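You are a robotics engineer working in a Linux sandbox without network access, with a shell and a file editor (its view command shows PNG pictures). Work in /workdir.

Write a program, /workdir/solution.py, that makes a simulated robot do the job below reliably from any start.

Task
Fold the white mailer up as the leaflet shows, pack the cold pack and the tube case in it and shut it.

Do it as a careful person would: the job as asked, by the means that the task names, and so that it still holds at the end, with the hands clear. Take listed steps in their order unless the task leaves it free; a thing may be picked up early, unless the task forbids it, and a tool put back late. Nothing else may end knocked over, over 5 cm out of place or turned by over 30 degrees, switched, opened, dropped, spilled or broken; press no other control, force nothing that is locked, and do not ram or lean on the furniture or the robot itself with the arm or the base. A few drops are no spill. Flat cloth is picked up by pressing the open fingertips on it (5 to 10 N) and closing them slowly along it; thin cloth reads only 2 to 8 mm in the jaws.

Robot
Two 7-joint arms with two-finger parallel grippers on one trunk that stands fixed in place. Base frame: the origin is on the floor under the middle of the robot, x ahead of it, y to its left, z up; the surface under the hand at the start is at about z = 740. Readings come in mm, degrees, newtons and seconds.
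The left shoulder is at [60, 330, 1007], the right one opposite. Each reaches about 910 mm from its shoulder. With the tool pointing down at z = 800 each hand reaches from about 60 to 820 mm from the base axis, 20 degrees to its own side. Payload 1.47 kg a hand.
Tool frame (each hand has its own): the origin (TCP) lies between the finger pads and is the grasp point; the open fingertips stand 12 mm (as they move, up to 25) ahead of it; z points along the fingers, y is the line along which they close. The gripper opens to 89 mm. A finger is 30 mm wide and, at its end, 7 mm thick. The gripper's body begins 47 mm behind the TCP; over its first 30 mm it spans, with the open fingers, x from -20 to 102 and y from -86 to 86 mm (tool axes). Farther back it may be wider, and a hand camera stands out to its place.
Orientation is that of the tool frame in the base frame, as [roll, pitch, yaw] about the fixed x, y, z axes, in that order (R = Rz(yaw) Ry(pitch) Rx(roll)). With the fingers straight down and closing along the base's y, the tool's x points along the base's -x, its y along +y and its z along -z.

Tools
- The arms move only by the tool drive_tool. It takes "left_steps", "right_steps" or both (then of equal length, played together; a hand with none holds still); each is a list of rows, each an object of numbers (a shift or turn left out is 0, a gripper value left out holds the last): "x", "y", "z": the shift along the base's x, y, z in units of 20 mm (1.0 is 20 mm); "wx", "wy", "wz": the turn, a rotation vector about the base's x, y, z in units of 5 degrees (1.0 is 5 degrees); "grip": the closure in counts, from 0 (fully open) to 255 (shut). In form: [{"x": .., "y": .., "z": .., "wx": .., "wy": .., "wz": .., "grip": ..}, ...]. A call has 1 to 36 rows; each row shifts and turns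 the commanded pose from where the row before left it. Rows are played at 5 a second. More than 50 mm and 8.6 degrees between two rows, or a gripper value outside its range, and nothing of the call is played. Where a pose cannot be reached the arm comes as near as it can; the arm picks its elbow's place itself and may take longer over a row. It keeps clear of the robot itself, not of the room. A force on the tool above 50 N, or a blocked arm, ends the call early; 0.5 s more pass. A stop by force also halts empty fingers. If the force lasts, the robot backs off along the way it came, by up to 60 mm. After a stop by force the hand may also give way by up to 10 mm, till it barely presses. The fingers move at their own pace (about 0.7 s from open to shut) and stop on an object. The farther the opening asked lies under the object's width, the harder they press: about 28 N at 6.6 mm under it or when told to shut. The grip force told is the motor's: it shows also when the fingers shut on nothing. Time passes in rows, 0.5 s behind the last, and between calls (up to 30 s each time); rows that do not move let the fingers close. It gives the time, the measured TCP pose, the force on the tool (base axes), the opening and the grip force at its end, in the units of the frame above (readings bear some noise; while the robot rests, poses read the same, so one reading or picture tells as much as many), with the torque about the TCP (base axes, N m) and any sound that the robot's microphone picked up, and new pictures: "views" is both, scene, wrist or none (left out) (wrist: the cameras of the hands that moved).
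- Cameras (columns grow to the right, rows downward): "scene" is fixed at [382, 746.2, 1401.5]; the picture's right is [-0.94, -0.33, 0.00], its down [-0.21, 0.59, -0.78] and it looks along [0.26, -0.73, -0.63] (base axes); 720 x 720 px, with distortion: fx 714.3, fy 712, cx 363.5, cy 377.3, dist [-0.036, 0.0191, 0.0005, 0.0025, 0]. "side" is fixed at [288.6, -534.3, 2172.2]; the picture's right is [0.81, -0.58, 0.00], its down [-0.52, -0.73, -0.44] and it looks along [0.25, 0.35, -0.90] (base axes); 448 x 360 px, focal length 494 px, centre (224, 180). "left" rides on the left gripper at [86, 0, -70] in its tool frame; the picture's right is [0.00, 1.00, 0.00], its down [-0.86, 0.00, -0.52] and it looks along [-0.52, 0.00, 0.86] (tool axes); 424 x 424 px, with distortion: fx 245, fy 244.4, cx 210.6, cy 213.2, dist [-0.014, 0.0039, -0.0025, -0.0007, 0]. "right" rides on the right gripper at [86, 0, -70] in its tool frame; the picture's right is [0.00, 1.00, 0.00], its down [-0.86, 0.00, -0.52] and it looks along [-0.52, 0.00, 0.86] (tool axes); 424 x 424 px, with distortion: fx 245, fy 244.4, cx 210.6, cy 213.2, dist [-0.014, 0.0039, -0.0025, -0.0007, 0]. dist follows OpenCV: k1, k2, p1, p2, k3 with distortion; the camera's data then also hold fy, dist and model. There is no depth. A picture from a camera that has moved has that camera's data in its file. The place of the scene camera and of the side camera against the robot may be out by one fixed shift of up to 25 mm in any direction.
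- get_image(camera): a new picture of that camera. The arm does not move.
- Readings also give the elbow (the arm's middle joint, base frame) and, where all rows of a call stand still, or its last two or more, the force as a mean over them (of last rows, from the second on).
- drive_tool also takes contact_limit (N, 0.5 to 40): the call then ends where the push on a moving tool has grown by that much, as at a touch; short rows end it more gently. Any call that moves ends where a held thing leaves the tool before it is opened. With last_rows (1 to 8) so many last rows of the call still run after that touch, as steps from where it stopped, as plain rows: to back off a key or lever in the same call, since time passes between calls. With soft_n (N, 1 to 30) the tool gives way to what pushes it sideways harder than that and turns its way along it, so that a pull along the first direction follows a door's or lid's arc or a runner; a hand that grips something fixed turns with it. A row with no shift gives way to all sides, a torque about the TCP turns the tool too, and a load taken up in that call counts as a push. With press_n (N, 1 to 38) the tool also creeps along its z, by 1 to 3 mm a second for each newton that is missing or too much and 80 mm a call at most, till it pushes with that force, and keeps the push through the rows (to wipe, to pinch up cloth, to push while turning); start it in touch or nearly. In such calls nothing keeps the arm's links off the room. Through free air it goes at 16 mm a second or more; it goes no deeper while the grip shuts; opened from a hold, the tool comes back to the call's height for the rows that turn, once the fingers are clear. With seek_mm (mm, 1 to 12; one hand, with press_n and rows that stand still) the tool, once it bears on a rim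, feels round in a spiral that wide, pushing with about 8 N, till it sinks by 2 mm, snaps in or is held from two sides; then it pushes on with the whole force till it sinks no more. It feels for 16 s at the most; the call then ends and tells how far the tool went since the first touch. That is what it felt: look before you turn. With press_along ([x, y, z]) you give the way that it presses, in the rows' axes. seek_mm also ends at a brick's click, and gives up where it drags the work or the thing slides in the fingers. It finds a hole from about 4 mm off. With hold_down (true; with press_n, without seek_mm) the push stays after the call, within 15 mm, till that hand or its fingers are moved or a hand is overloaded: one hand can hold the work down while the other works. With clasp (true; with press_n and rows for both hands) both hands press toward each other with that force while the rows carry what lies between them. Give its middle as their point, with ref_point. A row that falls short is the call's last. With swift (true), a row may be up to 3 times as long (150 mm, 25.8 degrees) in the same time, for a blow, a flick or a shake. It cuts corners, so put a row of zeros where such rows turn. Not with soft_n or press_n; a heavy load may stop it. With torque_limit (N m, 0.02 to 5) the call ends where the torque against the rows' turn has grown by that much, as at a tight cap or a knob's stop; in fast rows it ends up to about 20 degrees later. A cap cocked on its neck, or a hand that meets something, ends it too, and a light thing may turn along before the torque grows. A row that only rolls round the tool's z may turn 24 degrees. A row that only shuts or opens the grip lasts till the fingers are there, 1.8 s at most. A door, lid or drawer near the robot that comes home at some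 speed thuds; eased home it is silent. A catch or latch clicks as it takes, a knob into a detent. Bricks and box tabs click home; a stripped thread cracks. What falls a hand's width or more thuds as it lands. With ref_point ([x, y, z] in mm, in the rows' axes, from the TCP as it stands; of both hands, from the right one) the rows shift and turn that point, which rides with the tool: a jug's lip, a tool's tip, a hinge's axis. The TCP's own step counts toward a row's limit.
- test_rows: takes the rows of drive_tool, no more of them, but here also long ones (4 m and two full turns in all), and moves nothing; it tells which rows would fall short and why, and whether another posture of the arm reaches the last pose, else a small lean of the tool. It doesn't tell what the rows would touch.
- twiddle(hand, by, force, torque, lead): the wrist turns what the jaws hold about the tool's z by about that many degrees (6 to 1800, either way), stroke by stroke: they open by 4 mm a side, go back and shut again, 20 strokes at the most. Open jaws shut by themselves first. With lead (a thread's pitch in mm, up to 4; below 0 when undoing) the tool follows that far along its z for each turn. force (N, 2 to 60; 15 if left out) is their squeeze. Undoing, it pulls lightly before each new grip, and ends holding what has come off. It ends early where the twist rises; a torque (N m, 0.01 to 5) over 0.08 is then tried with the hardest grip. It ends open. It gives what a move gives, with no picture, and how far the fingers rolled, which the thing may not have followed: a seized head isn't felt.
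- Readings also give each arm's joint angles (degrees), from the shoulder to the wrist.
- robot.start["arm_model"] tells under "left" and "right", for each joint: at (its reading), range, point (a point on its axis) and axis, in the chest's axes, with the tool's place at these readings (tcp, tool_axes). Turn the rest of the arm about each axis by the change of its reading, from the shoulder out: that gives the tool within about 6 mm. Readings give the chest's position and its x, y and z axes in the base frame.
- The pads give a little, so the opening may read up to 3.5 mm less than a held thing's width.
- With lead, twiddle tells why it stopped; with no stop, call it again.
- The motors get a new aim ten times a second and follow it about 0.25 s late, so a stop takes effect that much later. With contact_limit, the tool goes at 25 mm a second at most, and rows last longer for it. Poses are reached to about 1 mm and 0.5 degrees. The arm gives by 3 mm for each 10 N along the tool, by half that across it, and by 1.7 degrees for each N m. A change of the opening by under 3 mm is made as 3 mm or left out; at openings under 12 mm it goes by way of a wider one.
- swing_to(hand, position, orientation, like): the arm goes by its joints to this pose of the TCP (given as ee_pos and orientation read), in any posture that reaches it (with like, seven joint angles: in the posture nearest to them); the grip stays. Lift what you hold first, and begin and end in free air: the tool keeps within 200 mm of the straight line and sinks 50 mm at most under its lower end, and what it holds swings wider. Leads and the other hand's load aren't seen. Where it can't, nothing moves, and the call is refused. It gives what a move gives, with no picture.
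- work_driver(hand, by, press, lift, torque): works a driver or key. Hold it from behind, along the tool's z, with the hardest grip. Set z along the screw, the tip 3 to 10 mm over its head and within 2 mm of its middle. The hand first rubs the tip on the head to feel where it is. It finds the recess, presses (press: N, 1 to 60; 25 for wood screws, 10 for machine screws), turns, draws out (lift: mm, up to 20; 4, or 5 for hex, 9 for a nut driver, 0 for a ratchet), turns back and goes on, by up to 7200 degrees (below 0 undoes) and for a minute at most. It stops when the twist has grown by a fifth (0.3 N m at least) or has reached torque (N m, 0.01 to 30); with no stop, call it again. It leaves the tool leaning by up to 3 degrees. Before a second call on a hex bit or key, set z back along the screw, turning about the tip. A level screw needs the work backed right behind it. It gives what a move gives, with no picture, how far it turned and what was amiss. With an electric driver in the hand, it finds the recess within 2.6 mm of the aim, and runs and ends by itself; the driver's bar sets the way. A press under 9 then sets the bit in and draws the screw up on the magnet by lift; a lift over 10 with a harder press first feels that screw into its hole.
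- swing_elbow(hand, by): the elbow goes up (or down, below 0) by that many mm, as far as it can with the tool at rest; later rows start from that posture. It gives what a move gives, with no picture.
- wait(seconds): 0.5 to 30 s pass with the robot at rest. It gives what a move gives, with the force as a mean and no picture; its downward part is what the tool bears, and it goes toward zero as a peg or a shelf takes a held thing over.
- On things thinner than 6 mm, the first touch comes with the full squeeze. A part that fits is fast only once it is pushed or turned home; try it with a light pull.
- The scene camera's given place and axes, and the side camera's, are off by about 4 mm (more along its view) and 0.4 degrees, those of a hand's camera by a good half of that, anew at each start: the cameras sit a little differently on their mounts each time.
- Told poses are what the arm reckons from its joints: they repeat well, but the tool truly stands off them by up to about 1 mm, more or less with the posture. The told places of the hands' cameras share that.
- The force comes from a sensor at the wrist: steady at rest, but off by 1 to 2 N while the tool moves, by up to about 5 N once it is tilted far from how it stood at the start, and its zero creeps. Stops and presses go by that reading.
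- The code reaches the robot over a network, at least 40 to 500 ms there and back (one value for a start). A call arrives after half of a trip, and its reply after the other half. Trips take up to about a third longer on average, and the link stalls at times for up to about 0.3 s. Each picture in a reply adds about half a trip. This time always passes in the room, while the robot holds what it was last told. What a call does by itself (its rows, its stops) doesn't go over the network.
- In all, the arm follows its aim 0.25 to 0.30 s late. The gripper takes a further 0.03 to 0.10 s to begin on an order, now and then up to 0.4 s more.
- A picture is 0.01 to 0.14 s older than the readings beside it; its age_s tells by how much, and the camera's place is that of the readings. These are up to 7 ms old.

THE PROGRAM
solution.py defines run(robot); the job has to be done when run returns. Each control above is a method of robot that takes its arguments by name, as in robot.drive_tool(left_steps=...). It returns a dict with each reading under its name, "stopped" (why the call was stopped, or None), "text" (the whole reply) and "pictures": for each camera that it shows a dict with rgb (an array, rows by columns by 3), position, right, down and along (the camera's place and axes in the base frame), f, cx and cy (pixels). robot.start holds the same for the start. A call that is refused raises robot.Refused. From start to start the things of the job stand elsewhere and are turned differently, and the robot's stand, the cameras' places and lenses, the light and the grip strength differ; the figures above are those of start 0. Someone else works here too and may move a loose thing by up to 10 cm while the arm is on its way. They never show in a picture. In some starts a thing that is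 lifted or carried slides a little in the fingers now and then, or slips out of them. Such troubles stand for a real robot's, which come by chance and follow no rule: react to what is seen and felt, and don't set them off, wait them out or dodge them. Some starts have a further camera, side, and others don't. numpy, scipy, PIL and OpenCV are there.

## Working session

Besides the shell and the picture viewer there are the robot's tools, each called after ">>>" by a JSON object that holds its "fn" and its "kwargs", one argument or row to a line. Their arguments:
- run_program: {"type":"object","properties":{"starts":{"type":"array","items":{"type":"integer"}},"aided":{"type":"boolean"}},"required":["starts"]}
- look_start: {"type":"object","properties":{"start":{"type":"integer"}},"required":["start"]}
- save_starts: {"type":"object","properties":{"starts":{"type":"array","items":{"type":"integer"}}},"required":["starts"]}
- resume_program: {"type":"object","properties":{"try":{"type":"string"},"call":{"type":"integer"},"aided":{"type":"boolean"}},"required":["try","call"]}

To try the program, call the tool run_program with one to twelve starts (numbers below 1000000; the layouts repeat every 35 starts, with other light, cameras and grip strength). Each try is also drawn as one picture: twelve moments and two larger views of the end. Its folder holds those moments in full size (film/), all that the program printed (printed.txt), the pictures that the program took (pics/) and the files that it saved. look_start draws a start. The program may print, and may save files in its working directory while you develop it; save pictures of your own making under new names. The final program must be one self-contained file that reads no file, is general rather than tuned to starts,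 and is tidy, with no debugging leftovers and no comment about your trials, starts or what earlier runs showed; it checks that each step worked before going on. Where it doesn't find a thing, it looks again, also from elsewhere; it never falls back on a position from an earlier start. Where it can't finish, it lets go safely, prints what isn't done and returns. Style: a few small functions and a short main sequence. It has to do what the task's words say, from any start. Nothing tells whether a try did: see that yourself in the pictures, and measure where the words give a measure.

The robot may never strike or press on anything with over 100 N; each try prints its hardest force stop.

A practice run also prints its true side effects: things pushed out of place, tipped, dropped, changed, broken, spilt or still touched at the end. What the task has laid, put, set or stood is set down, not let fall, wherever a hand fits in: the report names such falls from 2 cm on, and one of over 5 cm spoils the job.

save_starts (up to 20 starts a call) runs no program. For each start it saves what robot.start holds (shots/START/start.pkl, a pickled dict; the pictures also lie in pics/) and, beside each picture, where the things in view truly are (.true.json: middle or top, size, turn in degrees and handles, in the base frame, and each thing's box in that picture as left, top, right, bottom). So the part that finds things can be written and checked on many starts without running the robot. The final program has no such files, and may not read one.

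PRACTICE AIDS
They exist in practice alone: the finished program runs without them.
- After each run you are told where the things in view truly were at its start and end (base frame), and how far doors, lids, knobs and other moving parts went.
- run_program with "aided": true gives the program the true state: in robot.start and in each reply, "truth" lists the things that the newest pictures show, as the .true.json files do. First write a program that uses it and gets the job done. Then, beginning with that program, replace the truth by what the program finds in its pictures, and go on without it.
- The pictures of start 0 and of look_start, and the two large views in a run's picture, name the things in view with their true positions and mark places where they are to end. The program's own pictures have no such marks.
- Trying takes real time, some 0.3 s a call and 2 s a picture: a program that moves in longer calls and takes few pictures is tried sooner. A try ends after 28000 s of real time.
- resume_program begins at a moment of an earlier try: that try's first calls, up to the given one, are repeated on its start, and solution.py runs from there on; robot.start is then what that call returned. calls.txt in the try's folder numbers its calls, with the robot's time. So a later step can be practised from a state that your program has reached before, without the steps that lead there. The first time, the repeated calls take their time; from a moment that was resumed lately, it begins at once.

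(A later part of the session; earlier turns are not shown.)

```bash
cd /workdir; ls; cat w/build.sh; cat w/extra_drop.py; echo ------; cat w/extra.py; wc -l w/sol.py; diff w/sol_v7.py w/sol.py
```

```text
pics
runs
shots
solution.py
start0
w
#!/bin/bash
# build.sh LAST RETRY [run:step ...] -> solution.py (dev build); prints the call to resume from for each run:step
cd /workdir; L=$1; T=$2; shift; shift; R=""
for a in "$@"; do r=${a%:*}; k=${a#*:}; S=$(grep -h "^STATE $k " runs/$r*/log.txt | tail -1 | cut -d' ' -f3-); R="$R($k, $S), "; echo $(basename runs/$r*) $(echo "$S" | grep -o "'n': [0-9]*"); done
cat w/sol.py w/dev.py > solution.py; echo "LAST, RETRY, RESUMES = $L, $T, [$R]" >> solution.py
[ -f w/extra.py ] && cat w/extra.py >> solution.py; python3 -m pyflakes solution.py 2>/dev/null | grep -v "redefinition\|imported but" ; python3 -c "import solution"

FOLDS = {'front wall': (90, 1), 'back wall': (89, 1), 'lid': (-30, 8), 'flap': (55, 8), 'left front ear': (90, 0.5), 'left back ear': (90, 0.5), 'left wing': (94, 2), 'left outer wall': (90, 0.5), 'left wall top': (80, 0.5), 'left inner wall': (99, 0.5), 'right front ear': (90, 0.5), 'right back ear': (90, 0.5), 'right wing': (94, 2), 'right outer wall': (90, 0.5), 'right wall top': (80, 0.5), 'right inner wall': (99, 0.5)}
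def setup(robot):
    global JOB
    JOB = job = Job(Count(robot))
    job.folds.update(FOLDS); job.angles.update({k: v[0] for k, v in FOLDS.items()}); job.rolled = {1, -1}; job.lid_side = 1
    peek(job); m = job.link.robot.T['white mailer']; job.box = Frame(*m['centre'][:2], m['yaw']); job.edge = job.box.x - 75
    return job
def where(job, name):
    job.link.robot.T = {}
    for c in ('scene', 'right', 'left'): job.link.robot.get_image(camera=c)
    t = job.link.robot.T.get(name); m = job.link.robot.T['white mailer']
    log('WHERE', name, t and (Frame(*m['centre'][:2], m['yaw']).local(vec(*t['centre'])), t['yaw'], t['tilt']), 'box', m['centre'], m['yaw'])

DROPS = [([512.0, 25.0], (-98, -45)), ([598.0, 111.0], (-75, -36)), ([544.0, 140.0], (-62, -25)), ([555.0, -69.0], (-52, -98)), ([430.0, -35.0], (-44, -75)), ([523.0, 208.0], (-36, -62)), ([548.0, -116.0], (-25, -52)), ([406.0, -47.0], (-57, -57))]
_go, _put_in, DROPPED = Hand.go, put_in, set()
def put_in(job, hand, name, level):
    def go(s, *poses, **o):
        if len(poses) == 5 and o.get('carrying') and name not in DROPPED:
            DROPPED.add(name); Hand.go = _go
            c = [t for t in job.link.robot.start['truth'] if t['name'] == 'white mailer'][0]['centre'][:2]
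            V = min(DROPS, key=lambda d: np.linalg.norm(vec(*d[0]) - c))[1][name == 'tube case']
            _go(s, *poses[:2], poses[2].moved(job.box.along(15 * hand.side, V + 40)), **o)
            s.set_gap(ITEMS[name][1] + 2); job.wait(1); log('DROP', name, V); where(job, name)
            log('STATE', 20 + (name == 'tube case'), state(job))
            raise Trouble('dropped on purpose')
        return _go(s, *poses, **o)
    Hand.go = go
    try: _put_in(job, hand, name, level)
    finally: Hand.go = _go
------
def run(robot):
    global JOB
    JOB = job = Job(Count(robot))
    _, S = min(RESUMES, key=lambda r: abs(r[1]['t'] - robot.start['time_s'])); restore(job, S)
    let_go(job); find_mailer(job)
    for step in steps(job)[14:15]:
        log('STEP', step[0].__name__); ok = attempt(job, *step); print(step[0].__name__, ok)
        if not ok: break
1336 w/sol.py
1168,1175c1168,1183
< def slide_item(hand, item, top, goal, camera):
<     """Feels for the item's top and draws it to goal under the shut fingertips."""
<     pose = Pose(item(0, 0, top), tool(hand.side, camera=camera), 0)
<     hand.go(pose.moved(Z * 170), pose.moved(Z * (70 - top)))
<     hand.go(pose, step=5, contact_limit=3)
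<     swung = turn(Z, wrap(2 * (goal.yaw - item.yaw)) / 2)
<     drag({hand: [Pose(hand.aim.tip + goal.origin - item.origin, swung @ pose.R)]})
<     hand.shift(Z * 100)
---
> def slide_item(hand, item, top, goal, R):
>     """Feels for the item's top and draws it to goal under the shut fingertips; returns how high the top was."""
>     hand.go(*[hand.within_reach(Pose(item(0, 0, z), R, 0)) for z in (190, 70)])
>     hand.go(hand.within_reach(Pose(item(0, 0, top), R)), step=5, contact_limit=3)
>     felt = hand.aim.tip[2] - TABLE
>     R = turn(Z, wrap(2 * (goal.yaw - item.yaw)) / 2) @ R
>     drag({hand: [Pose(goal(0, 0, felt), hand.reaching(goal(0, 0, felt + 70), R))]})
>     hand.go(hand.within_reach(Pose(goal(0, 0, 200), R)))
>     return felt
> 
> 
> def push_over(hand, item, away, R):
>     """Tips an item that stands on its edge onto its face, with both fingers so that it does not spin."""
>     across = item.along(0, np.sign(item.along(0, 1) @ away))
>     way = [item(0, 0, z) + across * a for a, z in ((-50, 110), (-50, 38), (40, 38), (-20, 200))]
>     hand.go(*[hand.within_reach(Pose(point, R, 50)) for point in way], step=8)
1188c1196,1198
<     slide_item(hand, item, ITEMS[name][2], goal, np.clip(np.degrees(np.arctan2(away[1] * hand.side, away[0])), -45, 90))
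---
>     R = tool(hand.side, camera=np.clip(np.degrees(np.arctan2(away[1] * hand.side, away[0])), -45, 90))
>     if slide_item(hand, item, ITEMS[name][2], goal, R) > ITEMS[name][2] + 20:
>         push_over(hand, goal, away, R)
1224c1234,1235
<             slide_item(hand, item, level + ITEMS[name][2], Frame(*job.box(0, -3, 0)[:2], job.box.yaw), 90)
---
>             middle = Frame(*job.box(0, -3, 0)[:2], job.box.yaw)
>             slide_item(hand, item, level + ITEMS[name][2], middle, tool(side, camera=90))
```

```bash
cd /workdir; sed -n 1,520p w/sol.py
```

```text
"""Folds the flat mailer, packs the cold pack and the tube case in it and shuts the lid.

Mailer axes: u along the long walls, v from the front wall to the lid, z up from the table.
A side is 1 for the left hand and -1 for the right; once the lid faces the robot, u * side is that hand's end.
Lengths are in mm, angles in degrees, forces in N.
"""
import contextlib
import copy
import re
from typing import NamedTuple

import cv2
import numpy as np
from scipy.ndimage import distance_transform_edt, map_coordinates
from scipy.spatial.transform import Rotation

TABLE = 740.0
BEAM = 162.0  # the front of the robot's own cross-beam, whose top is level with the table
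CARD = 3.0
TABS = 2
TIP = 24.0
FULL_GAP = 88.8
SIDES = {1: 'left', -1: 'right'}
ITEMS = {'cold pack': (104, 55, 17), 'tube case': (125, 48, 22)}
ROUNDING = (3, 2.8, 4.5)
HINGE = np.array((54, 64.3))  # v and z of the lid's crease
X, Y, Z = np.eye(3)


class Trouble(Exception):
    """A step did not turn out as it should."""


def require(condition, otherwise):
    if not condition:
        raise Trouble(otherwise)


# ---------------------------------------------------------------- geometry

def vec(*a):
    return np.array(a, float)


def sin(a):
    return np.sin(np.radians(a))


def cos(a):
    return np.cos(np.radians(a))


def wrap(a):
    return (a + 180) % 360 - 180


def turn(axis, angle):
    x, y, z = axis
    k = vec((0, -z, y), (z, 0, -x), (-y, x, 0))
    return np.eye(3) + sin(angle) * k + (1 - cos(angle)) * k @ k


def from_rotvec(w):
    return Rotation.from_rotvec(np.radians(w)).as_matrix()


def to_rotvec(R):
    return np.degrees(Rotation.from_matrix(R).as_rotvec())


def pointing(fingers, camera):
    return np.c_[camera, np.cross(fingers, camera), fingers]


def tool(side, lean=0, ahead=0, camera=0):
    """Fingers down, the camera swung from ahead toward the hand's own side, the body leaned outward and ahead."""
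    return turn(Y, ahead) @ turn(X, -side * lean) @ pointing(-Z, vec(cos(camera), side * sin(camera), 0))


class Frame:
    """A place and heading on the table."""

    def __init__(self, x, y, yaw):
        self.x, self.y, self.yaw = x, y, yaw
        self.origin, self.R = vec(x, y, TABLE), turn(Z, yaw)

    def __call__(self, u, v, z):
        return self.origin + self.along(u, v, z)

    def along(self, u, v, z=0):
        return self.R @ vec(u, v, z)

    def local(self, point):
        return (point - self.origin) @ self.R

    def tool(self, side, lean=0, ahead=0, camera=0):
        return turn(Z, self.yaw - 90) @ tool(side, lean, ahead, camera)

    def toward(self, other, steps):
        change = vec(other.x - self.x, other.y - self.y, wrap(other.yaw - self.yaw))
        return [Frame(*(vec(self.x, self.y, self.yaw) + change * f)) for f in np.linspace(0, 1, steps + 1)]


def blank_panels():
    """name -> (parent, point on its crease, outward direction, outline), as the blank lies flat."""
    def mirrored(points, su, sv=1):
        return [(su * u, sv * v) for u, v in points]

    def strip(half, a, b):
        return [(-half, a), (half, a), (half, b), (-half, b)]

    flap = [(77, 221.5), (77, 260), (74, 268.5), (67.5, 275), (59, 278)]
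    ear = [(90, 56.5), (138.7, 56.5), (138.7, 98), (115, 114), (90, 114)]
    wing = [(82, 119), (100, 124), (120, 140), (135, 162), (135, 197), (82, 215)]
    roll = (('outer wall', 93.2, 156.4, 55, 55), ('wall top', 156.4, 163.1, 51, 51),
            ('inner wall', 163.1, 223.3, 51, 48.5))
    panels = {
        'floor': (None, None, None, strip(93, -54, 54)),
        'front wall': ('floor', (0, -54), (0, -1), strip(90, -54, -116.5)),
        'back wall': ('floor', (0, 54), (0, 1), strip(90, 54, 116.8)),
        'lid': ('back wall', (0, 116.8), (0, 1), strip(82, 116.8, 221.5)),
        'flap': ('lid', (0, 221.5), (0, 1), flap + mirrored(flap, -1)),
    }
    for s, side in SIDES.items():
        panels[f'{side} front ear'] = 'front wall', (90 * s, 0), (s, 0), mirrored(ear, s, -1)
        panels[f'{side} back ear'] = 'back wall', (90 * s, 0), (s, 0), mirrored(ear, s)
        panels[f'{side} wing'] = 'lid', (82 * s, 0), (s, 0), mirrored(wing, s)
        parent = 'floor'
        for part, a, b, wide, narrow in roll:
            outline = [(a, wide), (b, narrow), (b, -narrow), (a, -wide)]
            panels[f'{side} {part}'] = parent, (a * s, 0), (s, 0), mirrored(outline, s)
            parent = f'{side} {part}'
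    return panels


PANELS = blank_panels()


def slabs(frame, angles):
    """The corners of both faces of every panel in the base frame, with the creases at these angles."""
    poses, corners = {}, []
    for name, (parent, crease, out, outline) in PANELS.items():
        R, t = poses.get(parent, (frame.R, frame(0, 0, CARD / 2)))
        if angles.get(name):
            Q, p = turn((out[1], -out[0], 0), angles[name]), vec(*crease, 0)
            R, t = R @ Q, t + R @ (p - Q @ p)
        poses[name] = R, t
        middle = np.array(outline) @ R[:, :2].T + t
        corners.append(np.r_[middle - R[:, 2] * CARD / 2, middle + R[:, 2] * CARD / 2])
    return corners


def block(middle, R, size):
    signs = [(a, b, c) for a in (-1, 1) for b in (-1, 1) for c in (-1, 1)]
    return middle + (np.array(signs) * size / 2) @ R.T


# ---------------------------------------------------------------- vision

CELL = 4
GRID = np.dstack(np.meshgrid(np.arange(120, 1040, CELL), np.arange(-780, 820, CELL), [TABLE], indexing='ij'))


def paint(canvas, pixels):
    hull = cv2.convexHull(np.clip(pixels, -4000, 4000).astype(np.float32))
    cv2.fillConvexPoly(canvas, np.round(hull * 16).astype(np.int32), 1, shift=4)


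def cells(points):
    """Column and row in GRID of points."""
    return ((points - GRID[0, 0]) / CELL)[..., 1::-1]


def balanced(rgb):
    """Brightness and the shares of red, green and blue, with the cast taken out by the green table's known colour."""
    def split(rgb):
        return rgb.mean(2), *(rgb.transpose(2, 0, 1) / (rgb.mean(2) + 10))

    rgb = cv2.GaussianBlur(np.asarray(rgb, np.float32), (0, 0), 0.7)
    light, r, g, b = split(rgb)
    tint = cv2.blur(g - (r + b) / 2, (5, 5)) * (light > 55)
    return split(rgb * vec(126, 152, 138) / np.median(rgb[tint > np.percentile(tint, 95) - 0.06], 0))


class Picture:
    """A hand camera's picture with its geometry and with how much each pixel looks like table, floor or card."""

    def __init__(self, data, error):
        self.error = error
        self.position = np.array(data['position'], float)
        self.axes = np.array([data['right'], data['down'], data['along']], float)
        self.focal, self.centre = vec(data['f'], data.get('fy', data['f'])), vec(data['cx'], data['cy'])
        self.dist = np.array(data.get('dist', np.zeros(5)), float)
        light, r, g, b = balanced(data['rgb'])
        green = g - (r + b) / 2
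        black = light < np.where(cv2.blur(green, (3, 3)) > 0.09, 26, 42)
        gripper = black | (np.arange(len(light))[:, None] > self.centre[1] + 0.62 * self.focal[1])
        self.table = np.clip(green / 0.135, 0, 1) * ~gripper
        self.ground = np.where(gripper, np.nan, np.maximum(self.table, np.clip((b - r - 0.1) / 0.2, 0, 1)))
        self.card = np.nan_to_num(1 - self.ground) * (light > 90) * (r - b < 0.25)
        self.colours = {'cold pack': (g - r > 0.3) & (b - g > 0.22) & ~gripper,
                        'tube case': (r - g > 0.35) & (g - b > 0.2) & ~gripper}

    def project(self, points):
        """Pixels of points; error is how far the camera is off its told pose (shift and turn, own axes)."""
        p = ((points - self.position) @ self.axes.T - self.error[:3]) @ from_rotvec(self.error[3:])
        flat = p[..., :2] / np.maximum(p[..., 2:], 15)
        near = np.clip(flat, -1.1, 1.1)
        k1, k2, p1, p2, k3 = self.dist
        r = (near ** 2).sum(-1, keepdims=True)
        bent = flat * (1 + r * (k1 + r * (k2 + r * k3))) + 2 * near * (near @ vec(p2, p1))[..., None] + r * vec(p2, p1)
        return bent * self.focal + self.centre

    def sample(self, layer, pixels, outside=0.0):
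        return map_coordinates(layer.astype(np.float32), [pixels[..., 1], pixels[..., 0]], order=1, cval=outside)

    def from_above(self, layer, height=0):
        return self.sample(layer, self.project(GRID + Z * height))

    def cover(self, solids):
        mask = np.zeros(self.table.shape, np.uint8)
        for corners in solids:
            paint(mask, self.project(corners))
        return mask

    def silhouette(self, solids):
        """Points along the outline of convex solids, each as a share t of the way from corner i to corner j."""
        corners, first = np.concatenate(solids), np.cumsum([0] + [len(s) for s in solids])
        pixels = np.clip(self.project(corners), -4000, 4000).astype(np.float32)
        hulls = [cv2.convexHull(pixels[a:b], returnPoints=False)[:, 0] + a for a, b in zip(first, first[1:])]
        i, j = np.concatenate(hulls), np.concatenate([np.roll(hull, -1) for hull in hulls])
        counts = np.minimum(np.linalg.norm(pixels[j] - pixels[i], axis=1) // 4, 200).astype(int)
        t = np.concatenate([(np.arange(n) + 0.5) / max(n, 1) for n in counts])[:, None]
        i, j = np.repeat(i, counts), np.repeat(j, counts)
        at, edge = self.project(corners[i] * (1 - t) + corners[j] * t), pixels[j] - pixels[i]
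        normal = edge[:, ::-1] * (1, -1) / np.linalg.norm(edge, axis=1, keepdims=True)
        beyond = at[:, None] + vec(2, 4, 6)[:, None] * normal[:, None]
        free = self.sample(self.cover(solids), beyond, 1).sum(1) < 0.2
        return [a[free] for a in (i, j, t, at, normal)]

    def match(self, solids, reach):
        """Those silhouette points where the ground begins within reach pixels, and where it does."""
        i, j, t, at, normal = self.silhouette(solids)
        offsets = np.arange(-reach - 4, reach + 5)
        profiles = self.sample(self.ground, at[:, None] + offsets[:, None] * normal[:, None], np.nan)
        windows = np.lib.stride_tricks.sliding_window_view(profiles, 9, axis=1)
        step = np.nan_to_num(windows[..., 5:].mean(-1) - windows[..., :4].mean(-1))
        best = np.argmax(step - 0.3 * np.abs(offsets[4:-4]) / (reach + 1), axis=1)
        window = windows[np.arange(len(best)), best]
        low, high = window[:, :2].mean(1), window[:, -2:].mean(1)
        share = np.clip((window[:, 2:7] - low[:, None]) / np.maximum(high - low, 0.1)[:, None], 0, 1)
        found = at + normal * (offsets[4:-4][best] + 2.5 - share.sum(1))[:, None]
        good = (high - low > 0.33) & (high > 0.7) & np.isfinite(found[:, 0])
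        return [a[good] for a in (i, j, t, normal, found)]


def fit(model, guess, spread, pictures, reaches=(16, 12, 8, 4, 3)):
    """Adjusts guess till the silhouettes of the solids model(guess) lie on those in the pictures.

    Returns the values, their uncertainties and how many silhouette points agree with them.
    """
    guess, spread = np.array(guess, float), np.array(spread, float)
    values = guess.copy()

    def misses(values):
        corners = np.concatenate(model(values))
        return np.concatenate([((p.project(corners[i] * (1 - t) + corners[j] * t) - found) * normal).sum(1)
                               for p, (i, j, t, normal, found) in zip(pictures, matches)])

    for reach in reaches:
        solids = model(values)
        matches = [p.match(solids, reach) for p in pictures]
        miss, step = misses(values), np.zeros(len(values))
        J = np.stack([(misses(values + d) - miss) / 0.05 for d in np.eye(len(values)) * 0.05], 1)
        for scale in reach / vec(1, 2, 3, 3):
            weight = 0.25 / (1 + ((miss + J @ step) / scale) ** 2) ** 2
            H = J.T @ (J * weight[:, None]) + np.diag(spread ** -2)
            step = np.linalg.solve(H, (guess - values) / spread ** 2 - J.T @ (weight * miss))
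        values = values + step
    return values, np.sqrt(np.diag(np.linalg.inv(H))), int((np.abs(misses(values)) < 1.5).sum())


def bare_share(pictures, solids, apart_from=(), layer='table', least=0.7):
    """How much of what these solids would hide is seen to be bare."""
    shown = []
    for p in pictures:
        inside = cv2.erode(p.cover(solids), np.ones((3, 3))) > cv2.dilate(p.cover(apart_from), np.ones((3, 3)))
        shown.append(getattr(p, layer)[inside] > least)
    shown = np.concatenate(shown)
    return shown.sum() / max(shown.size, 30)


def search(pictures, near, angles, span):
    """The place and heading that explain the card in the pictures best, within span degrees and 4 mm for each."""
    too_far = np.linalg.norm(GRID - near.origin, axis=2) > 4 * span
    views = [(p.position, p.from_above(p.card - p.table)) for p in pictures]
    best_score, best = -np.inf, None
    for yaw in near.yaw + np.arange(-span, span, 4):
        score, solids = -10.0 * too_far, slabs(Frame(near.x, near.y, yaw), angles)
        for eye, view in views:
            shape = np.zeros((181, 181), np.float32)
            for corners in solids:
                shadow = eye + (corners - eye) * (TABLE - eye[2]) / (corners[:, 2:] - eye[2])
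                paint(shape, cells(shadow) - cells(near.origin) + 90)
            rim = cv2.dilate(shape, np.ones((15, 15))) - shape
            score = score + cv2.filter2D(view, -1, shape / shape.sum() - 0.7 * rim / rim.sum(),
                                         borderType=cv2.BORDER_CONSTANT)
        if score.max() > best_score:
            best_score, best = score.max(), Frame(*GRID[np.unravel_index(score.argmax(), score.shape)][:2], yaw)
    return best


def table_edge(pictures):
    """The x of the table's front edge."""
    table = np.max([p.from_above(p.table) for p in pictures], 0)
    table = table[:, np.abs(GRID[0, :, 1]) < 450]
    begins = np.argmax(cv2.blur(table, (1, 7)) > 0.8, 0)
    require((begins > 8).any(), 'the edge of the table is not to be seen')
    first = np.sort(begins[begins > 8])[(begins > 8).sum() // 4]
    clear = table[first - 8:first + 3, np.abs(begins - first) <= 1]
    low, high = np.median(clear[:2]), np.median(clear[-2:])
    return GRID[first + 2, 0, 0] + CELL * (0.5 - np.median(np.clip((clear - low) / (high - low), 0, 1).sum(0)))


def fit_item(picture, name, placed, guess, spread):
    """Fits the item to the patch of its colour; placed(values) gives its middle and its axes."""
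    def model(values):
        return [block(*placed(values), vec(*ITEMS[name]) - ROUNDING)]

    near = cv2.dilate(picture.cover(model(guess)), np.ones((41, 41)))
    patch = cv2.morphologyEx(picture.colours[name] * near, cv2.MORPH_OPEN, np.ones((2, 2)), anchor=(0, 0))
    patch = picture.colours[name] * cv2.dilate(patch, np.ones((3, 3)))
    require(patch.sum() > 30, f'the {name} is not where it should be')
    mask = np.zeros(patch.shape, np.float32)
    paint(mask, np.argwhere(patch)[:, ::-1])
    picture = copy.copy(picture)
    picture.ground = picture.ground * 0 + 1 - cv2.GaussianBlur(mask, (0, 0), 0.7)
    return fit(model, guess, spread, [picture], (20, 12, 6, 4))[0]


def find_item(pictures, name, edge, level=0):
    """Where the item lies, level above the table, by the picture that shows most of it; None if none does."""
    length, width, height = ITEMS[name]
    seen = []
    for p in pictures:
        patch = (p.from_above(p.colours[name], level + height) > 0.3) & (GRID[..., 0] > edge - 30)
        patch = cv2.morphologyEx(patch.astype(np.uint8), cv2.MORPH_CLOSE, np.ones((5, 5)))
        for outline in cv2.findContours(patch, cv2.RETR_EXTERNAL, cv2.CHAIN_APPROX_NONE)[0]:
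            (x, y), (a, b), yaw = cv2.minAreaRect(GRID[outline[:, 0, 1], outline[:, 0, 0], :2].astype(np.float32))
            misfit = abs(max(a, b) - length) + abs(min(a, b) - width)
            if misfit < 70:
                seen.append((misfit, (x, y, yaw + 90 * (b > a)), p))
    if not seen:
        return None
    _, guess, picture = min(seen, key=lambda s: s[0])
    return Frame(*fit_item(picture, name, lambda v: (vec(v[0], v[1], TABLE + level + height / 2), turn(Z, v[2])),
                           guess, (8, 8, 6)))


# ---------------------------------------------------------------- motion

class Pose(NamedTuple):
    """Where the shut fingertips would be, the tool's axes, and the opening (None keeps it)."""
    tip: np.ndarray
    R: np.ndarray
    gap: float = None

    def moved(self, by):
        return self._replace(tip=self.tip + by)


def fingertips(point, R, gap):
    """The pose that has the middle between the fingertips at point; they draw back as they open."""
    return Pose(point + R[:, 2] * (54.7 - np.sqrt(55 ** 2 - (gap / 2 - 8.9) ** 2)), R, gap)


def resting(point, R):
    """The pose in which the lowest corner of the shut fingertips is level with point."""
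    return Pose(point + Z * (15 * abs(R[2, 0]) + 7 * abs(R[2, 1])), R, 0)


class Link:
    """The robot, its latest readings and the count of the clicks it has heard."""

    def __init__(self, robot):
        self.robot, self.readings, self.clicks = robot, dict(robot.start), 0

    def call(self, control, **arguments):
        try:
            reply = getattr(self.robot, control)(**arguments)
        except self.robot.Refused as refusal:
            raise Trouble(refusal) from refusal
        self.readings.update(reply)
        self.clicks += ' '.join(re.findall(r'heard:.*', reply['text'])).count('click')
        return reply


class Hand:
    def __init__(self, link, side):
        self.link, self.side, self.name = link, side, SIDES[side]
        self.shoulder = vec(60, 330 * side, TABLE)
        self.camera_error = np.zeros(6)
        self.resync()

    def read(self, what):
        return np.array(self.link.readings[f'{self.name}_{what}'], float)

    def grips(self, width):
        return max(width - 4, 1) < self.read('grip_width') < width + 2.5 and self.read('grasp_force') > 8

    def resync(self):
        """Takes the measured pose as the commanded one."""
        R = Rotation.from_euler('xyz', self.read('orientation'), degrees=True).as_matrix()
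        self.aim = Pose(self.read('ee_pos') + R[:, 2] * TIP, R)

    def go(self, *poses, **options):
        return drive({self: poses}, **options)

    def shift(self, by, **options):
        return self.go(self.aim.moved(by), **options)

    def set_gap(self, gap):
        self.go(self.aim._replace(gap=gap), rows=5)

    def bear_down(self, force):
        self.go(self.aim, rows=5, press_n=force, hold_down=True, press_along=[0, 0, -1])

    def swing(self, pose, lean=0, camera=0, flipped=False):
        """Goes to pose with the elbow up; a flipped wrist leaves more room close to the shoulder."""
        away = pose.tip - self.shoulder
        inward = np.degrees(np.arctan2(-self.side * away[1], away[0]))
        like = vec(inward, 0, 0, 125, 1.3 * lean, 60, inward + camera - 1.3 * lean)
        if flipped:
            like[4:] = like[4] - 180, -like[5], like[6] + 180
        try:
            reply = self.link.call(
                'swing_to', hand=self.name, position=(pose.tip - pose.R[:, 2] * TIP).tolist(), like=like.tolist(),
                orientation=Rotation.from_matrix(pose.R).as_euler('xyz', degrees=True).tolist())
        except Trouble:
            self.go(pose)
            return
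        self.resync()
        require(not reply['stopped'], reply['stopped'])
        self.aim = pose._replace(gap=None)

    def reaching(self, point, R):
        """R, leaned toward the shoulder by as much as it takes to reach point."""
        away = (point - self.shoulder) * (1, 1, 0)
        far = np.linalg.norm(away)
        reach = 707 - (point[2] - TABLE + 47) ** 2 / 1250
        return turn(np.cross(away / far, Z), np.clip((far - reach) / 4.4, 0, 35)) @ R

    def within_reach(self, pose):
        return pose._replace(R=self.reaching(pose.tip, pose.R))

    def picture(self):
        reply = self.link.call('get_image', camera=self.name)
        return Picture(reply['pictures'][self.name], self.camera_error)


def in_between(paths, step, rows):
    """Splits each hand's path into poses one row apart, in step with the other hand's."""
    ways = {hand: [hand.aim] for hand in paths}
    for targets in zip(*paths.values()):
        legs = [(way, way[-1], to, to_rotvec(to.R @ way[-1].R.T)) for way, to in zip(ways.values(), targets)]
        n = max(max(np.linalg.norm(b.tip - a.tip) / step, np.linalg.norm(w) / 8) for _, a, b, w in legs)
        for f in np.linspace(0, 1, max(rows, int(np.ceil(n - 1e-6))) + 1)[1:]:
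            for way, a, b, w in legs:
                way.append(Pose(a.tip + (b.tip - a.tip) * f, from_rotvec(w * f) @ a.R, b.gap))
    return {hand: way[1:] for hand, way in ways.items()}


def row(a, b):
    shift = b.tip - a.tip - (b.R - a.R)[:, 2] * TIP
    values = dict(zip(('x', 'y', 'z', 'wx', 'wy', 'wz'), np.r_[shift / 20, to_rotvec(b.R @ a.R.T) / 5].tolist()))
    if b.gap is not None:
        values['grip'] = int(round(255 * (1 - b.gap / FULL_GAP)))
    return values


def drive(paths, step=40, rows=1, carrying=False, **options):
    """Moves hands along their paths, at most step a row; tells whether a touch that was asked for ended it."""
    ways = in_between(paths, step, rows)
    while any(ways.values()):
        steps = {f'{hand.name}_steps': [row(a, b) for a, b in zip([hand.aim] + way, way[:36])]
                 for hand, way in ways.items()}
        reply = next(iter(ways)).link.call('drive_tool', **steps, **options)
        stop, short = reply['stopped'] or '', re.search(r'.*out of reach.*', reply['text'])
        played = int(re.search(r'row (\d+)', stop).group(1)) - 1 if 'left the tool' in stop else 36
        for hand, way in ways.items():
            hand.aim = way[:36][-1]._replace(gap=None)
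            if stop or short:
                hand.resync()
            del way[:played]
        require(not short, short and short.group())
        if 'as much as was asked' in stop:
            return True
        require(not stop or 'left the tool' in stop and not carrying, stop)
    return False


def drag(paths):
    """Presses the fingertips on what they touch, draws that along their paths and lifts them off."""
    press = dict(press_n=5, press_along=[0, 0, -1])
    drive({hand: [hand.aim] for hand in paths}, rows=4, **press)
    drive(paths, step=6, contact_limit=25, **press)
    drive({hand: [hand.aim.moved(Z * 70)] for hand in paths})
    for hand in paths:
        hand.resync()


# ---------------------------------------------------------------- keeping track of the mailer

class Job:
    """What is known of the table and the mailer, and which hand holds the front wall."""

    def __init__(self, robot):
        self.link = Link(robot)
        self.hands = {side: Hand(self.link, side) for side in SIDES}
        self.box, self.edge, self.lid_side, self.holder = Frame(560, 0, 0), None, None, None
```

```bash
cd /workdir; sed -n 520,930p w/sol.py
```

```text
        self.box, self.edge, self.lid_side, self.holder = Frame(560, 0, 0), None, None, None
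        self.folds = {name: (0, 1) for name in PANELS if name != 'floor'}
        self.angles = dict.fromkeys(self.folds, 0)
        self.pictures, self.bent_from, self.rolled = [], {}, set()

    def expect(self, name, angle, spread):
        if abs(angle - self.folds[name][0]) > 10:
            self.bent_from[name] = self.folds[name][0], angle
        self.folds[name] = angle, spread

    def cramped(self):
        return self.edge < BEAM + 160

    def brink(self):
        """The x of the blank's middle while its long walls are raised."""
        return self.edge + 32 if self.cramped() else max(self.edge + 32, BEAM + 227)

    def wait(self, seconds):
        self.link.call('wait', seconds=seconds)

    def free_hands(self):
        return [hand for hand in self.hands.values() if hand is not self.holder]


def overview(job, x=560):
    """Pictures of the whole table from high up."""
    for hand in sorted(job.hands.values(), key=lambda h: h.side * h.aim.tip[1]):
        hand.swing(Pose(vec(x, 300 * hand.side, TABLE + 320), tool(hand.side, ahead=-20)))
    drive({hand: [hand.aim._replace(gap=0)] for hand in job.hands.values()}, rows=4)
    return [hand.picture() for hand in job.hands.values()]


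def viewpoint(job, hand, back=30):
    """From the hand's own side; higher and closer once the side walls no longer stand out."""
    back, aside, height, lean = (60, 145, 270, 22) if len(job.rolled) == 2 else (back, 200, 200, 10)
    place = vec(job.box.x - back, job.box.y + aside * hand.side, TABLE + height)
    return Pose(place, tool(hand.side, lean, camera=90), 0)


def fit_mailer(pictures, box, folds, slack):
    """How much of the pictures the refitted mailer explains (0 if it does not fit), its place and its creases."""
    def model(values):
        return slabs(Frame(*values[:3]), dict(zip(folds, values[3:])))

    angles, spreads = zip(*folds.values())
    values, doubt, support = fit(model, (box.x, box.y, box.yaw, *angles), (slack, slack, slack / 2, *spreads), pictures)
    solids = model(values)
    in_view = sum(np.isfinite(p.sample(p.ground, p.silhouette(solids)[3], np.nan)).sum() for p in pictures)
    good = support > max(35, 0.4 * in_view) and max(doubt[:3] * (1, 1, 2)) < 2.5 and bare_share(pictures, solids) < 0.03
    explained = sum(np.nansum(p.cover(solids) * (1 - 5 * p.ground)) for p in pictures)
    return max(explained, 1) * good, Frame(*values[:3]), dict(zip(folds, values[3:]))


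def locate(job, pictures, slack=15, span=0, unsure=False):
    """Refits the mailer and tells whether it was found.

    With a span it is searched for first. If unsure, the latest folds may have come only part of the way.
    """
    found = []
    for share in np.linspace(1, 0, 5 if unsure and job.bent_from else 1):
        partly = {n: (a + share * (b - a), 10) for n, (a, b) in job.bent_from.items() if share < 1}
        folds = {**job.folds, **partly}
        box = search(pictures, job.box, {n: a for n, (a, _) in folds.items()}, span) if span else job.box
        score, box, angles = fit_mailer(pictures, box, folds, slack)
        found.append((score * (0.98 if partly else 1), box, angles, partly))
    score, box, angles, partly = max(found, key=lambda f: f[0])
    if score:
        job.box, job.angles, job.pictures = box, angles, pictures
        job.folds.update({name: (angles[name], 10) for name in partly})
    return score > 0


def look(job, hands=None, back=30, slack=15, unsure=False):
    """Takes the free hands to their viewpoints and locates the mailer anew; returns how far it has moved."""
    hands, last = hands or job.free_hands(), job.box
    drive({hand: [viewpoint(job, hand, back)] for hand in hands})
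    pictures = [hand.picture() for hand in hands]
    found = any(locate(job, pictures, slack, span, unsure) for span in (0, 48))
    require(found, 'the mailer does not look as it should')
    return np.linalg.norm(job.box.origin - last.origin) + 1.5 * abs(wrap(job.box.yaw - last.yaw))


def find_mailer(job):
    """Searches the whole table from high up, from further places if need be, and then looks from close by."""
    pictures = []
    for x in (560, 440, 640):
        pictures += overview(job, x)
        if locate(job, pictures, span=56 if job.lid_side else 180, unsure=True):
            look(job, unsure=True)
            return pictures + job.pictures
    raise Trouble('the mailer is not to be seen')


def survey(job):
    """Finds the blank and the table's edge, and corrects the hand cameras by their views of the blank."""
    def model(values):
        for hand, error in zip(job.hands.values(), values[3:].reshape(2, 6)):
            hand.camera_error[:] = error
        return slabs(Frame(*values[:3]), {})

    pictures = find_mailer(job)
    values, _, _ = fit(model, [job.box.x, job.box.y, job.box.yaw] + [0] * 12,
                       [10, 10, 5] + 2 * [2, 2, 3.5, 0.3, 0.3, 0.3], pictures, (8, 4, 3, 3))
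    job.box, job.edge, job.pictures = Frame(*values[:3]), table_edge(pictures), pictures
    job.lid_side = 1 if cos(job.box.yaw) > 0 else -1


def require_angle(job, name, low, high):
    require(low < job.angles[name] < high, f'the {name} stands at {job.angles[name]:.0f} degrees')


def require_past(job, name, angle, pictures, share=0.5):
    """The table or the floor has to show where the panel would be if it had stopped at that angle."""
    stopped = slabs(job.box, {**job.angles, name: angle})[list(PANELS).index(name)]
    bare = bare_share(pictures, [stopped], slabs(job.box, job.angles), 'ground', 0.5)
    require(bare > share, f'the {name} is not folded')


# ---------------------------------------------------------------- items

def grasp_heading(hand, item):
    """The camera's swing with which the jaws close across the item."""
    return wrap(2 * (item.yaw * hand.side - 45)) / 2 + 45


def over_item(hand, item, height):
    return hand.within_reach(Pose(item(0, 0, height), tool(hand.side, camera=grasp_heading(hand, item)), FULL_GAP))


def spot_item(job, name, pictures):
    """Finds an item in these pictures, or else from high up."""
    item = find_item(pictures, name, job.edge)
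    for x in (560, 660, 440):
        item = item or find_item(overview(job, x), name, job.edge)
    require(item, f'the {name} is not to be seen')
    return item


def require_at(job, hand, name, place, tolerance):
    item = find_item([hand.picture()], name, job.edge)
    require(item and np.linalg.norm(item.origin - place) < tolerance, f'the {name} is not under the hand')


def pick(job, hand, name, item):
    """Looks at the item from close by, grips it across its width and lifts it a little; returns where it lay."""
    width = ITEMS[name][1]
    hand.swing(over_item(hand, item, 190), camera=grasp_heading(hand, item))
    for _ in range(4):
        hand.go(over_item(hand, item, 110), rows=4)
        last, item = item, find_item([hand.picture()], name, job.edge)
        require(item, f'the {name} is not where it was')
        if np.linalg.norm(item.origin - last.origin) < 15:
            break
    R = over_item(hand, item, 24).R
    grip = fingertips(item(0, 0, 8), R, width)._replace(gap=width + 24)
    hand.go(grip.moved(-R[:, 2] * 30)._replace(gap=FULL_GAP))
    require_at(job, hand, name, item.origin, 18)
    hand.go(grip.moved(-R[:, 2] * 26), rows=2)
    require(not hand.go(grip, step=5, contact_limit=10), f'the fingers meet something at the {name}')
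    hand.set_gap(width - 8)
    require(hand.grips(width), f'the {name} is not in the jaws')
    hand.shift(Z * 16, step=8, carrying=True)
    return item


def in_hand(hand, name):
    """The held item's middle and axes in the tool's frame, seen by the hand's own camera."""
    def held(values):
        return vec(values[0], 0, values[1]), turn(Y, values[2])

    def placed(values):
        middle, axes = held(values)
        return hand.aim.tip + hand.aim.R @ middle, hand.aim.R @ axes

    picture = hand.picture()
    require(hand.grips(ITEMS[name][1]), f'the {name} has slipped out')
    return held(fit_item(picture, name, placed, (0, 5 - ITEMS[name][2] / 2, 0), (12, 4, 8)))


def holding_at(place, level, name, held, R):
    """The pose that has the held item flat at place, level above the table; R is the upright tool to turn from."""
    middle, axes = held
    R = R @ axes.T
    return Pose(place + Z * (level + ITEMS[name][2] / 2) - R @ middle, R)


def work_area(job):
    """The cells that the blank and the lowered hands will pass over."""
    frames = [job.box]
    while next_place(frames[-1], job) and len(frames) < 60:
        frames += frames[-1].toward(next_place(frames[-1], job), 4)
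    bench = bench_place(job)
    area = np.zeros(GRID.shape[:2], np.uint8)
    for frame in frames:
        paint(area, cells(np.concatenate(slabs(frame, {}))))
    for frame in frames[-1].toward(bench, 8):
        paint(area, cells(block(frame.origin, frame.R, (450, 130, 0))))
    paint(area, cells(block(bench(0, -25, 0), bench.R, (730, 50, 0))))
    paint(area, cells(block(bench.origin, bench.R, (460, 230, 0))))
    return area


def set_aside(job, name, side, survey_pictures):
    """Moves the item to the nearest free place on the table if it lies in the way of the folding."""
    hand, item = job.hands[side], spot_item(job, name, survey_pictures)
    footprint = np.zeros(GRID.shape[:2], np.uint8)
    paint(footprint, cells(block(item.origin, item.R, ITEMS[name])))
    to_work = distance_transform_edt(work_area(job) == 0) * CELL
    if to_work[footprint > 0].min() > 25:
        return
    bare = np.max([p.from_above(p.table) for p in survey_pictures], 0) > 0.6
    to_rim = distance_transform_edt(bare | (cv2.dilate(footprint, np.ones((15, 15))) > 0)) * CELL
    reach = np.linalg.norm(GRID - hand.shoulder, axis=2)
    score = np.minimum(np.minimum(to_work - 30, to_rim - 10), 70) - 0.02 * np.linalg.norm(GRID - item.origin, axis=2)
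    score -= 0.15 * np.maximum(reach - 620, 0)
    score[(reach < 280) | (reach > 695) | (GRID[..., 1] * side < 200)] = -np.inf
    place = GRID[np.unravel_index(score.argmax(), score.shape)]
    item = pick(job, hand, name, item)
    hand.shift(place - item.origin, step=25, carrying=True)
    upright = tool(side, camera=grasp_heading(hand, item))
    hand.go(holding_at(place, -1, name, in_hand(hand, name), upright), step=4, contact_limit=5)
    hand.set_gap(ITEMS[name][1] + 20)
    hand.go(hand.aim.moved(Z * 30), hand.within_reach(hand.aim.moved(Z * 110)))
    require_at(job, hand, name, place, 25)
    hand.go(hand.within_reach(hand.aim.moved(Z * 90)))


# ---------------------------------------------------------------- laying the blank and raising its long walls

def next_place(box, job):
    """Where the next stroke is to take the blank, or None once it lies right.

    It is to lie with its lid to one side and a corner of its front wall and of its flap over the table's edge,
    so that a finger gets under them. The overhanging side wall droops, so it either stays short of the beam or
    slides onto it in one stroke, askew, while the table still bears it.
    """
    crossing = job.cramped() and box.x > BEAM + 215
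    angle = wrap(90 - (101 if crossing else 86.5) * job.lid_side - box.yaw)
    inland = abs(angle) > 21 or crossing and abs(box.x - job.edge - 125) > 16
    shift = vec((job.edge + 125 if inland else job.brink()) - box.x, -55 * job.lid_side - box.y)
    if abs(angle) < 1.4 and abs(shift[0]) < 5 and abs(shift[1]) < 25:
        return None
    shift *= 65 / max(np.linalg.norm(shift), 65)
    return Frame(box.x + shift[0], box.y + shift[1], box.yaw + np.clip(angle, -48, 48))


def bench_place(job):
    """Where the box stands for the rest of the work: the lid toward the robot, an end toward each hand."""
    return Frame(max(job.edge + 70, 460), 0, 90)


def stroke(job, goal):
    """Drags the blank toward goal under a fingertip of each hand; the blank lags behind them."""
    box = job.box
    shift, angle = (goal.origin - box.origin) / 0.72, wrap(goal.yaw - box.yaw) / 0.58
    shares = np.linspace(0, 1, max(2, int(abs(angle) / 6) + 1) + 1)
    turns = [turn(Z, angle * (f - 0.5)) for f in shares]
    ways = {hand: np.array([box(0, 18, CARD) + shift * (f - 0.2) + Q @ Y * 95 * side for f, Q in zip(shares, turns)])
            for side, hand in job.hands.items()}
    inward = X * max(0, job.edge + 30 - min(way[:, 0].min() for way in ways.values()))
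    paths = {hand: [resting(p, hand.reaching(p, Q @ tool(hand.side, 10))) for p, Q in zip(way + inward, turns)]
             for hand, way in ways.items()}
    drive({hand: [path[0].moved(Z * z) for z in (70, 9, 0)] for hand, path in paths.items()})
    drag({hand: path[1:] for hand, path in paths.items()})
    job.box = goal


def lay_blank(job):
    for hand in job.hands.values():
        hand.swing(viewpoint(job, hand), 10, 90)
    for _ in range(14):
        look(job, slack=30)
        goal = next_place(job.box, job)
        if goal is None:
            return
        stroke(job, goal)
    raise Trouble('the blank does not come to lie at the edge')


def behind_panel(box, crease, out, angle, length, lane):
    """The shut fingers, leaned outward, as they bear a panel of this length at angle; lane is along its crease."""
    def heading(a):
        return box.along(*out) * cos(a) + Z * sin(a)

    hinge = box(*(vec(*crease) + np.abs(out[::-1]) * lane), CARD / 2)
    panel, inward, body, back = heading(angle), heading(angle + 90), heading(50), heading(140)
    if angle < 50:
        tip = hinge + length * panel - 13 * back - 28 * body
    else:
        corners = [a * back + b * body for a, b in ((7, 0), (13, 8), (-7, 0), (-13, 8))]
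        tip = hinge + (length - 20) * panel - max(corners, key=lambda c: c @ inward)
    across = np.cross(Z, heading(0))
    return Pose(tip - inward * CARD / 2, pointing(-body, across * np.sign(across[0])), 0)


def sweep(box, crease, out, *keys):
    """The poses of behind_panel through keys of (angle, length, lane)."""
    filled = [vec(*keys[0])]
    for a, b in zip(np.array(keys), np.array(keys[1:])):
        filled += list(np.linspace(a, b, int(np.ceil(max(np.abs(b - a) / (5, 20, 20)))) + 1)[1:])
    return [behind_panel(box, crease, out, *key) for key in filled]


def pin_floor(job, hand, u, v, lean):
    """Holds the blank down with a fingertip and has the other hand see that it lies where it did."""
    pose = resting(job.box(u, v, CARD), tool(hand.side, lean))
    hand.go(pose.moved(job.box.along(0, -33, 90)), pose.moved(job.box.along(0, -33, 10)), pose.moved(Z * 10))
    hand.go(pose, step=5)
    hand.bear_down(20)
    require(look(job, [job.hands[-hand.side]]) < 10, 'the blank has been moved')


def lift_off(hand, height, back=0):
    hand.go(hand.aim.moved(Z * 15), hand.aim.moved(Z * height - hand.aim.R[:, 2] * back), step=25)
    hand.resync()


def free_lane(job, end, length):
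    """The u at which a long wall's free edge stands out from the table far enough for a finger."""
    return (job.edge - 36 - job.box(0, end * (54 + length), 0)[0]) / job.box.R[0, 0]


def overfold(job, hand, end, length, beside, there, back):
    """Comes under a long wall's free edge, bends it far past upright and lets it take the set.

    The finger passes the angles of beside outside the table's edge, and then the keys of there and back.
    """
    box, out, lane = job.box, (0, end), free_lane(job, end, length)
    require(abs(lane) < 99, 'the blank has moved off the edge')
    poses = sweep(box, (0, 54 * end), out, *[(angle, length, lane) for angle in (-5, *beside)], *there)
    square = turn(Z, 90 - 90 * job.lid_side - box.yaw)
    poses = [pose._replace(R=square @ pose.R) if pose.tip[2] < TABLE - 10 else pose for pose in poses]
    before, clear = (poses[0].moved(vec(0, y * end * job.lid_side, z)) for y, z in ((40, 0), (130, 220)))
    hand.swing(clear, lean=40, flipped=job.cramped())
    hand.go(before.moved(Z * 110), before)
    hand.go(*poses, step=20)
    job.wait(30)
    poses = sweep(box, (0, 54 * end), out, there[-1], *back)
    hand.go(*poses, poses[-1].moved(box.along(*out) * 30), step=20)
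    hand.go(clear)
    if job.cramped():
        hand.swing(clear, lean=40)


def raise_back_wall(job):
    lay_blank(job)
    s = job.lid_side
    pusher, holder, lane = job.hands[s], job.hands[-s], -20 * s
    pin_floor(job, holder, -15 * s, -38, 50)
    job.expect('back wall', 82, 8)
    job.expect('lid', 0, 1.5)
    for side in SIDES.values():
        job.expect(f'{side} back ear', -9, 4)
    overfold(job, pusher, 1, 223, (55, 14), [(16, 223, lane), (100, 223, lane), (105, 72, lane), (156, 72, lane)],
             [(95, 72, lane), (95, 223, lane), (70, 223, lane)])
    lift_off(holder, 90, 60)
    look(job)
    require_angle(job, 'back wall', 74, 100)


def over_lid(job, hand, R):
    """Takes the hand from its side of the table over the raised lid."""
    high = Pose(job.box(0, -25, 280), R, 0)
    hand.go(hand.aim.moved(Z * (high.tip[2] - hand.aim.tip[2])), hand.within_reach(high))


def draw_back_to_edge(job, hand):
    """Draws the front wall further over the table's edge if a finger would only get under its ear."""
    for _ in range(4):
        short = abs(free_lane(job, -1, 63)) - 86
        if short < 8:
            return
        way = X * min(short / 0.65, 60)
        pose = resting(job.box(0, -95, CARD) + way, tool(hand.side, 10))
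        hand.go(pose.moved(Z * 70), pose.moved(Z * 9), pose)
        drag({hand: [pose.moved(-way)]})
        look(job, slack=25)


def raise_front_wall(job):
    s = job.lid_side
    pusher, holder, lane = job.hands[-s], job.hands[s], -30 * s
    draw_back_to_edge(job, pusher)
    over_lid(job, holder, tool(s, 3))
    pin_floor(job, holder, 15 * s, 8, 3)
    job.expect('front wall', 83, 6)
    overfold(job, pusher, -1, 63, (35,), [(80, 63, lane), (144, 70, lane)], [(72, 63, lane)])
    lift_off(holder, 100)
    over_lid(job, holder, holder.aim.R)
    above = holder.picture()
    holder.go(viewpoint(job, holder).moved(Z * 80))
    look(job)
    require_past(job, 'front wall', 60, [above])


# ---------------------------------------------------------------- holding the box by its front wall

def on_front_wall(box, side, v=-54, z=30, gap=0):
    return Pose(box(35 * side, v, z), box.tool(side, camera=90), gap)


def aside(box, side):
    return Pose(box(230 * side, -30, 150), box.tool(side, 40), 0)


def grip_front_wall(job, hand):
    box, s = job.box, hand.side
    v = -54 - 40 * cos(job.angles['front wall'])
    hand.go(on_front_wall(box, s, v, 80, 30), step=30)
    require(not hand.go(on_front_wall(box, s, v, 30, 30), step=10, contact_limit=10), 'the fingers meet the mailer')
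    hand.go(on_front_wall(box, s), rows=7)
```

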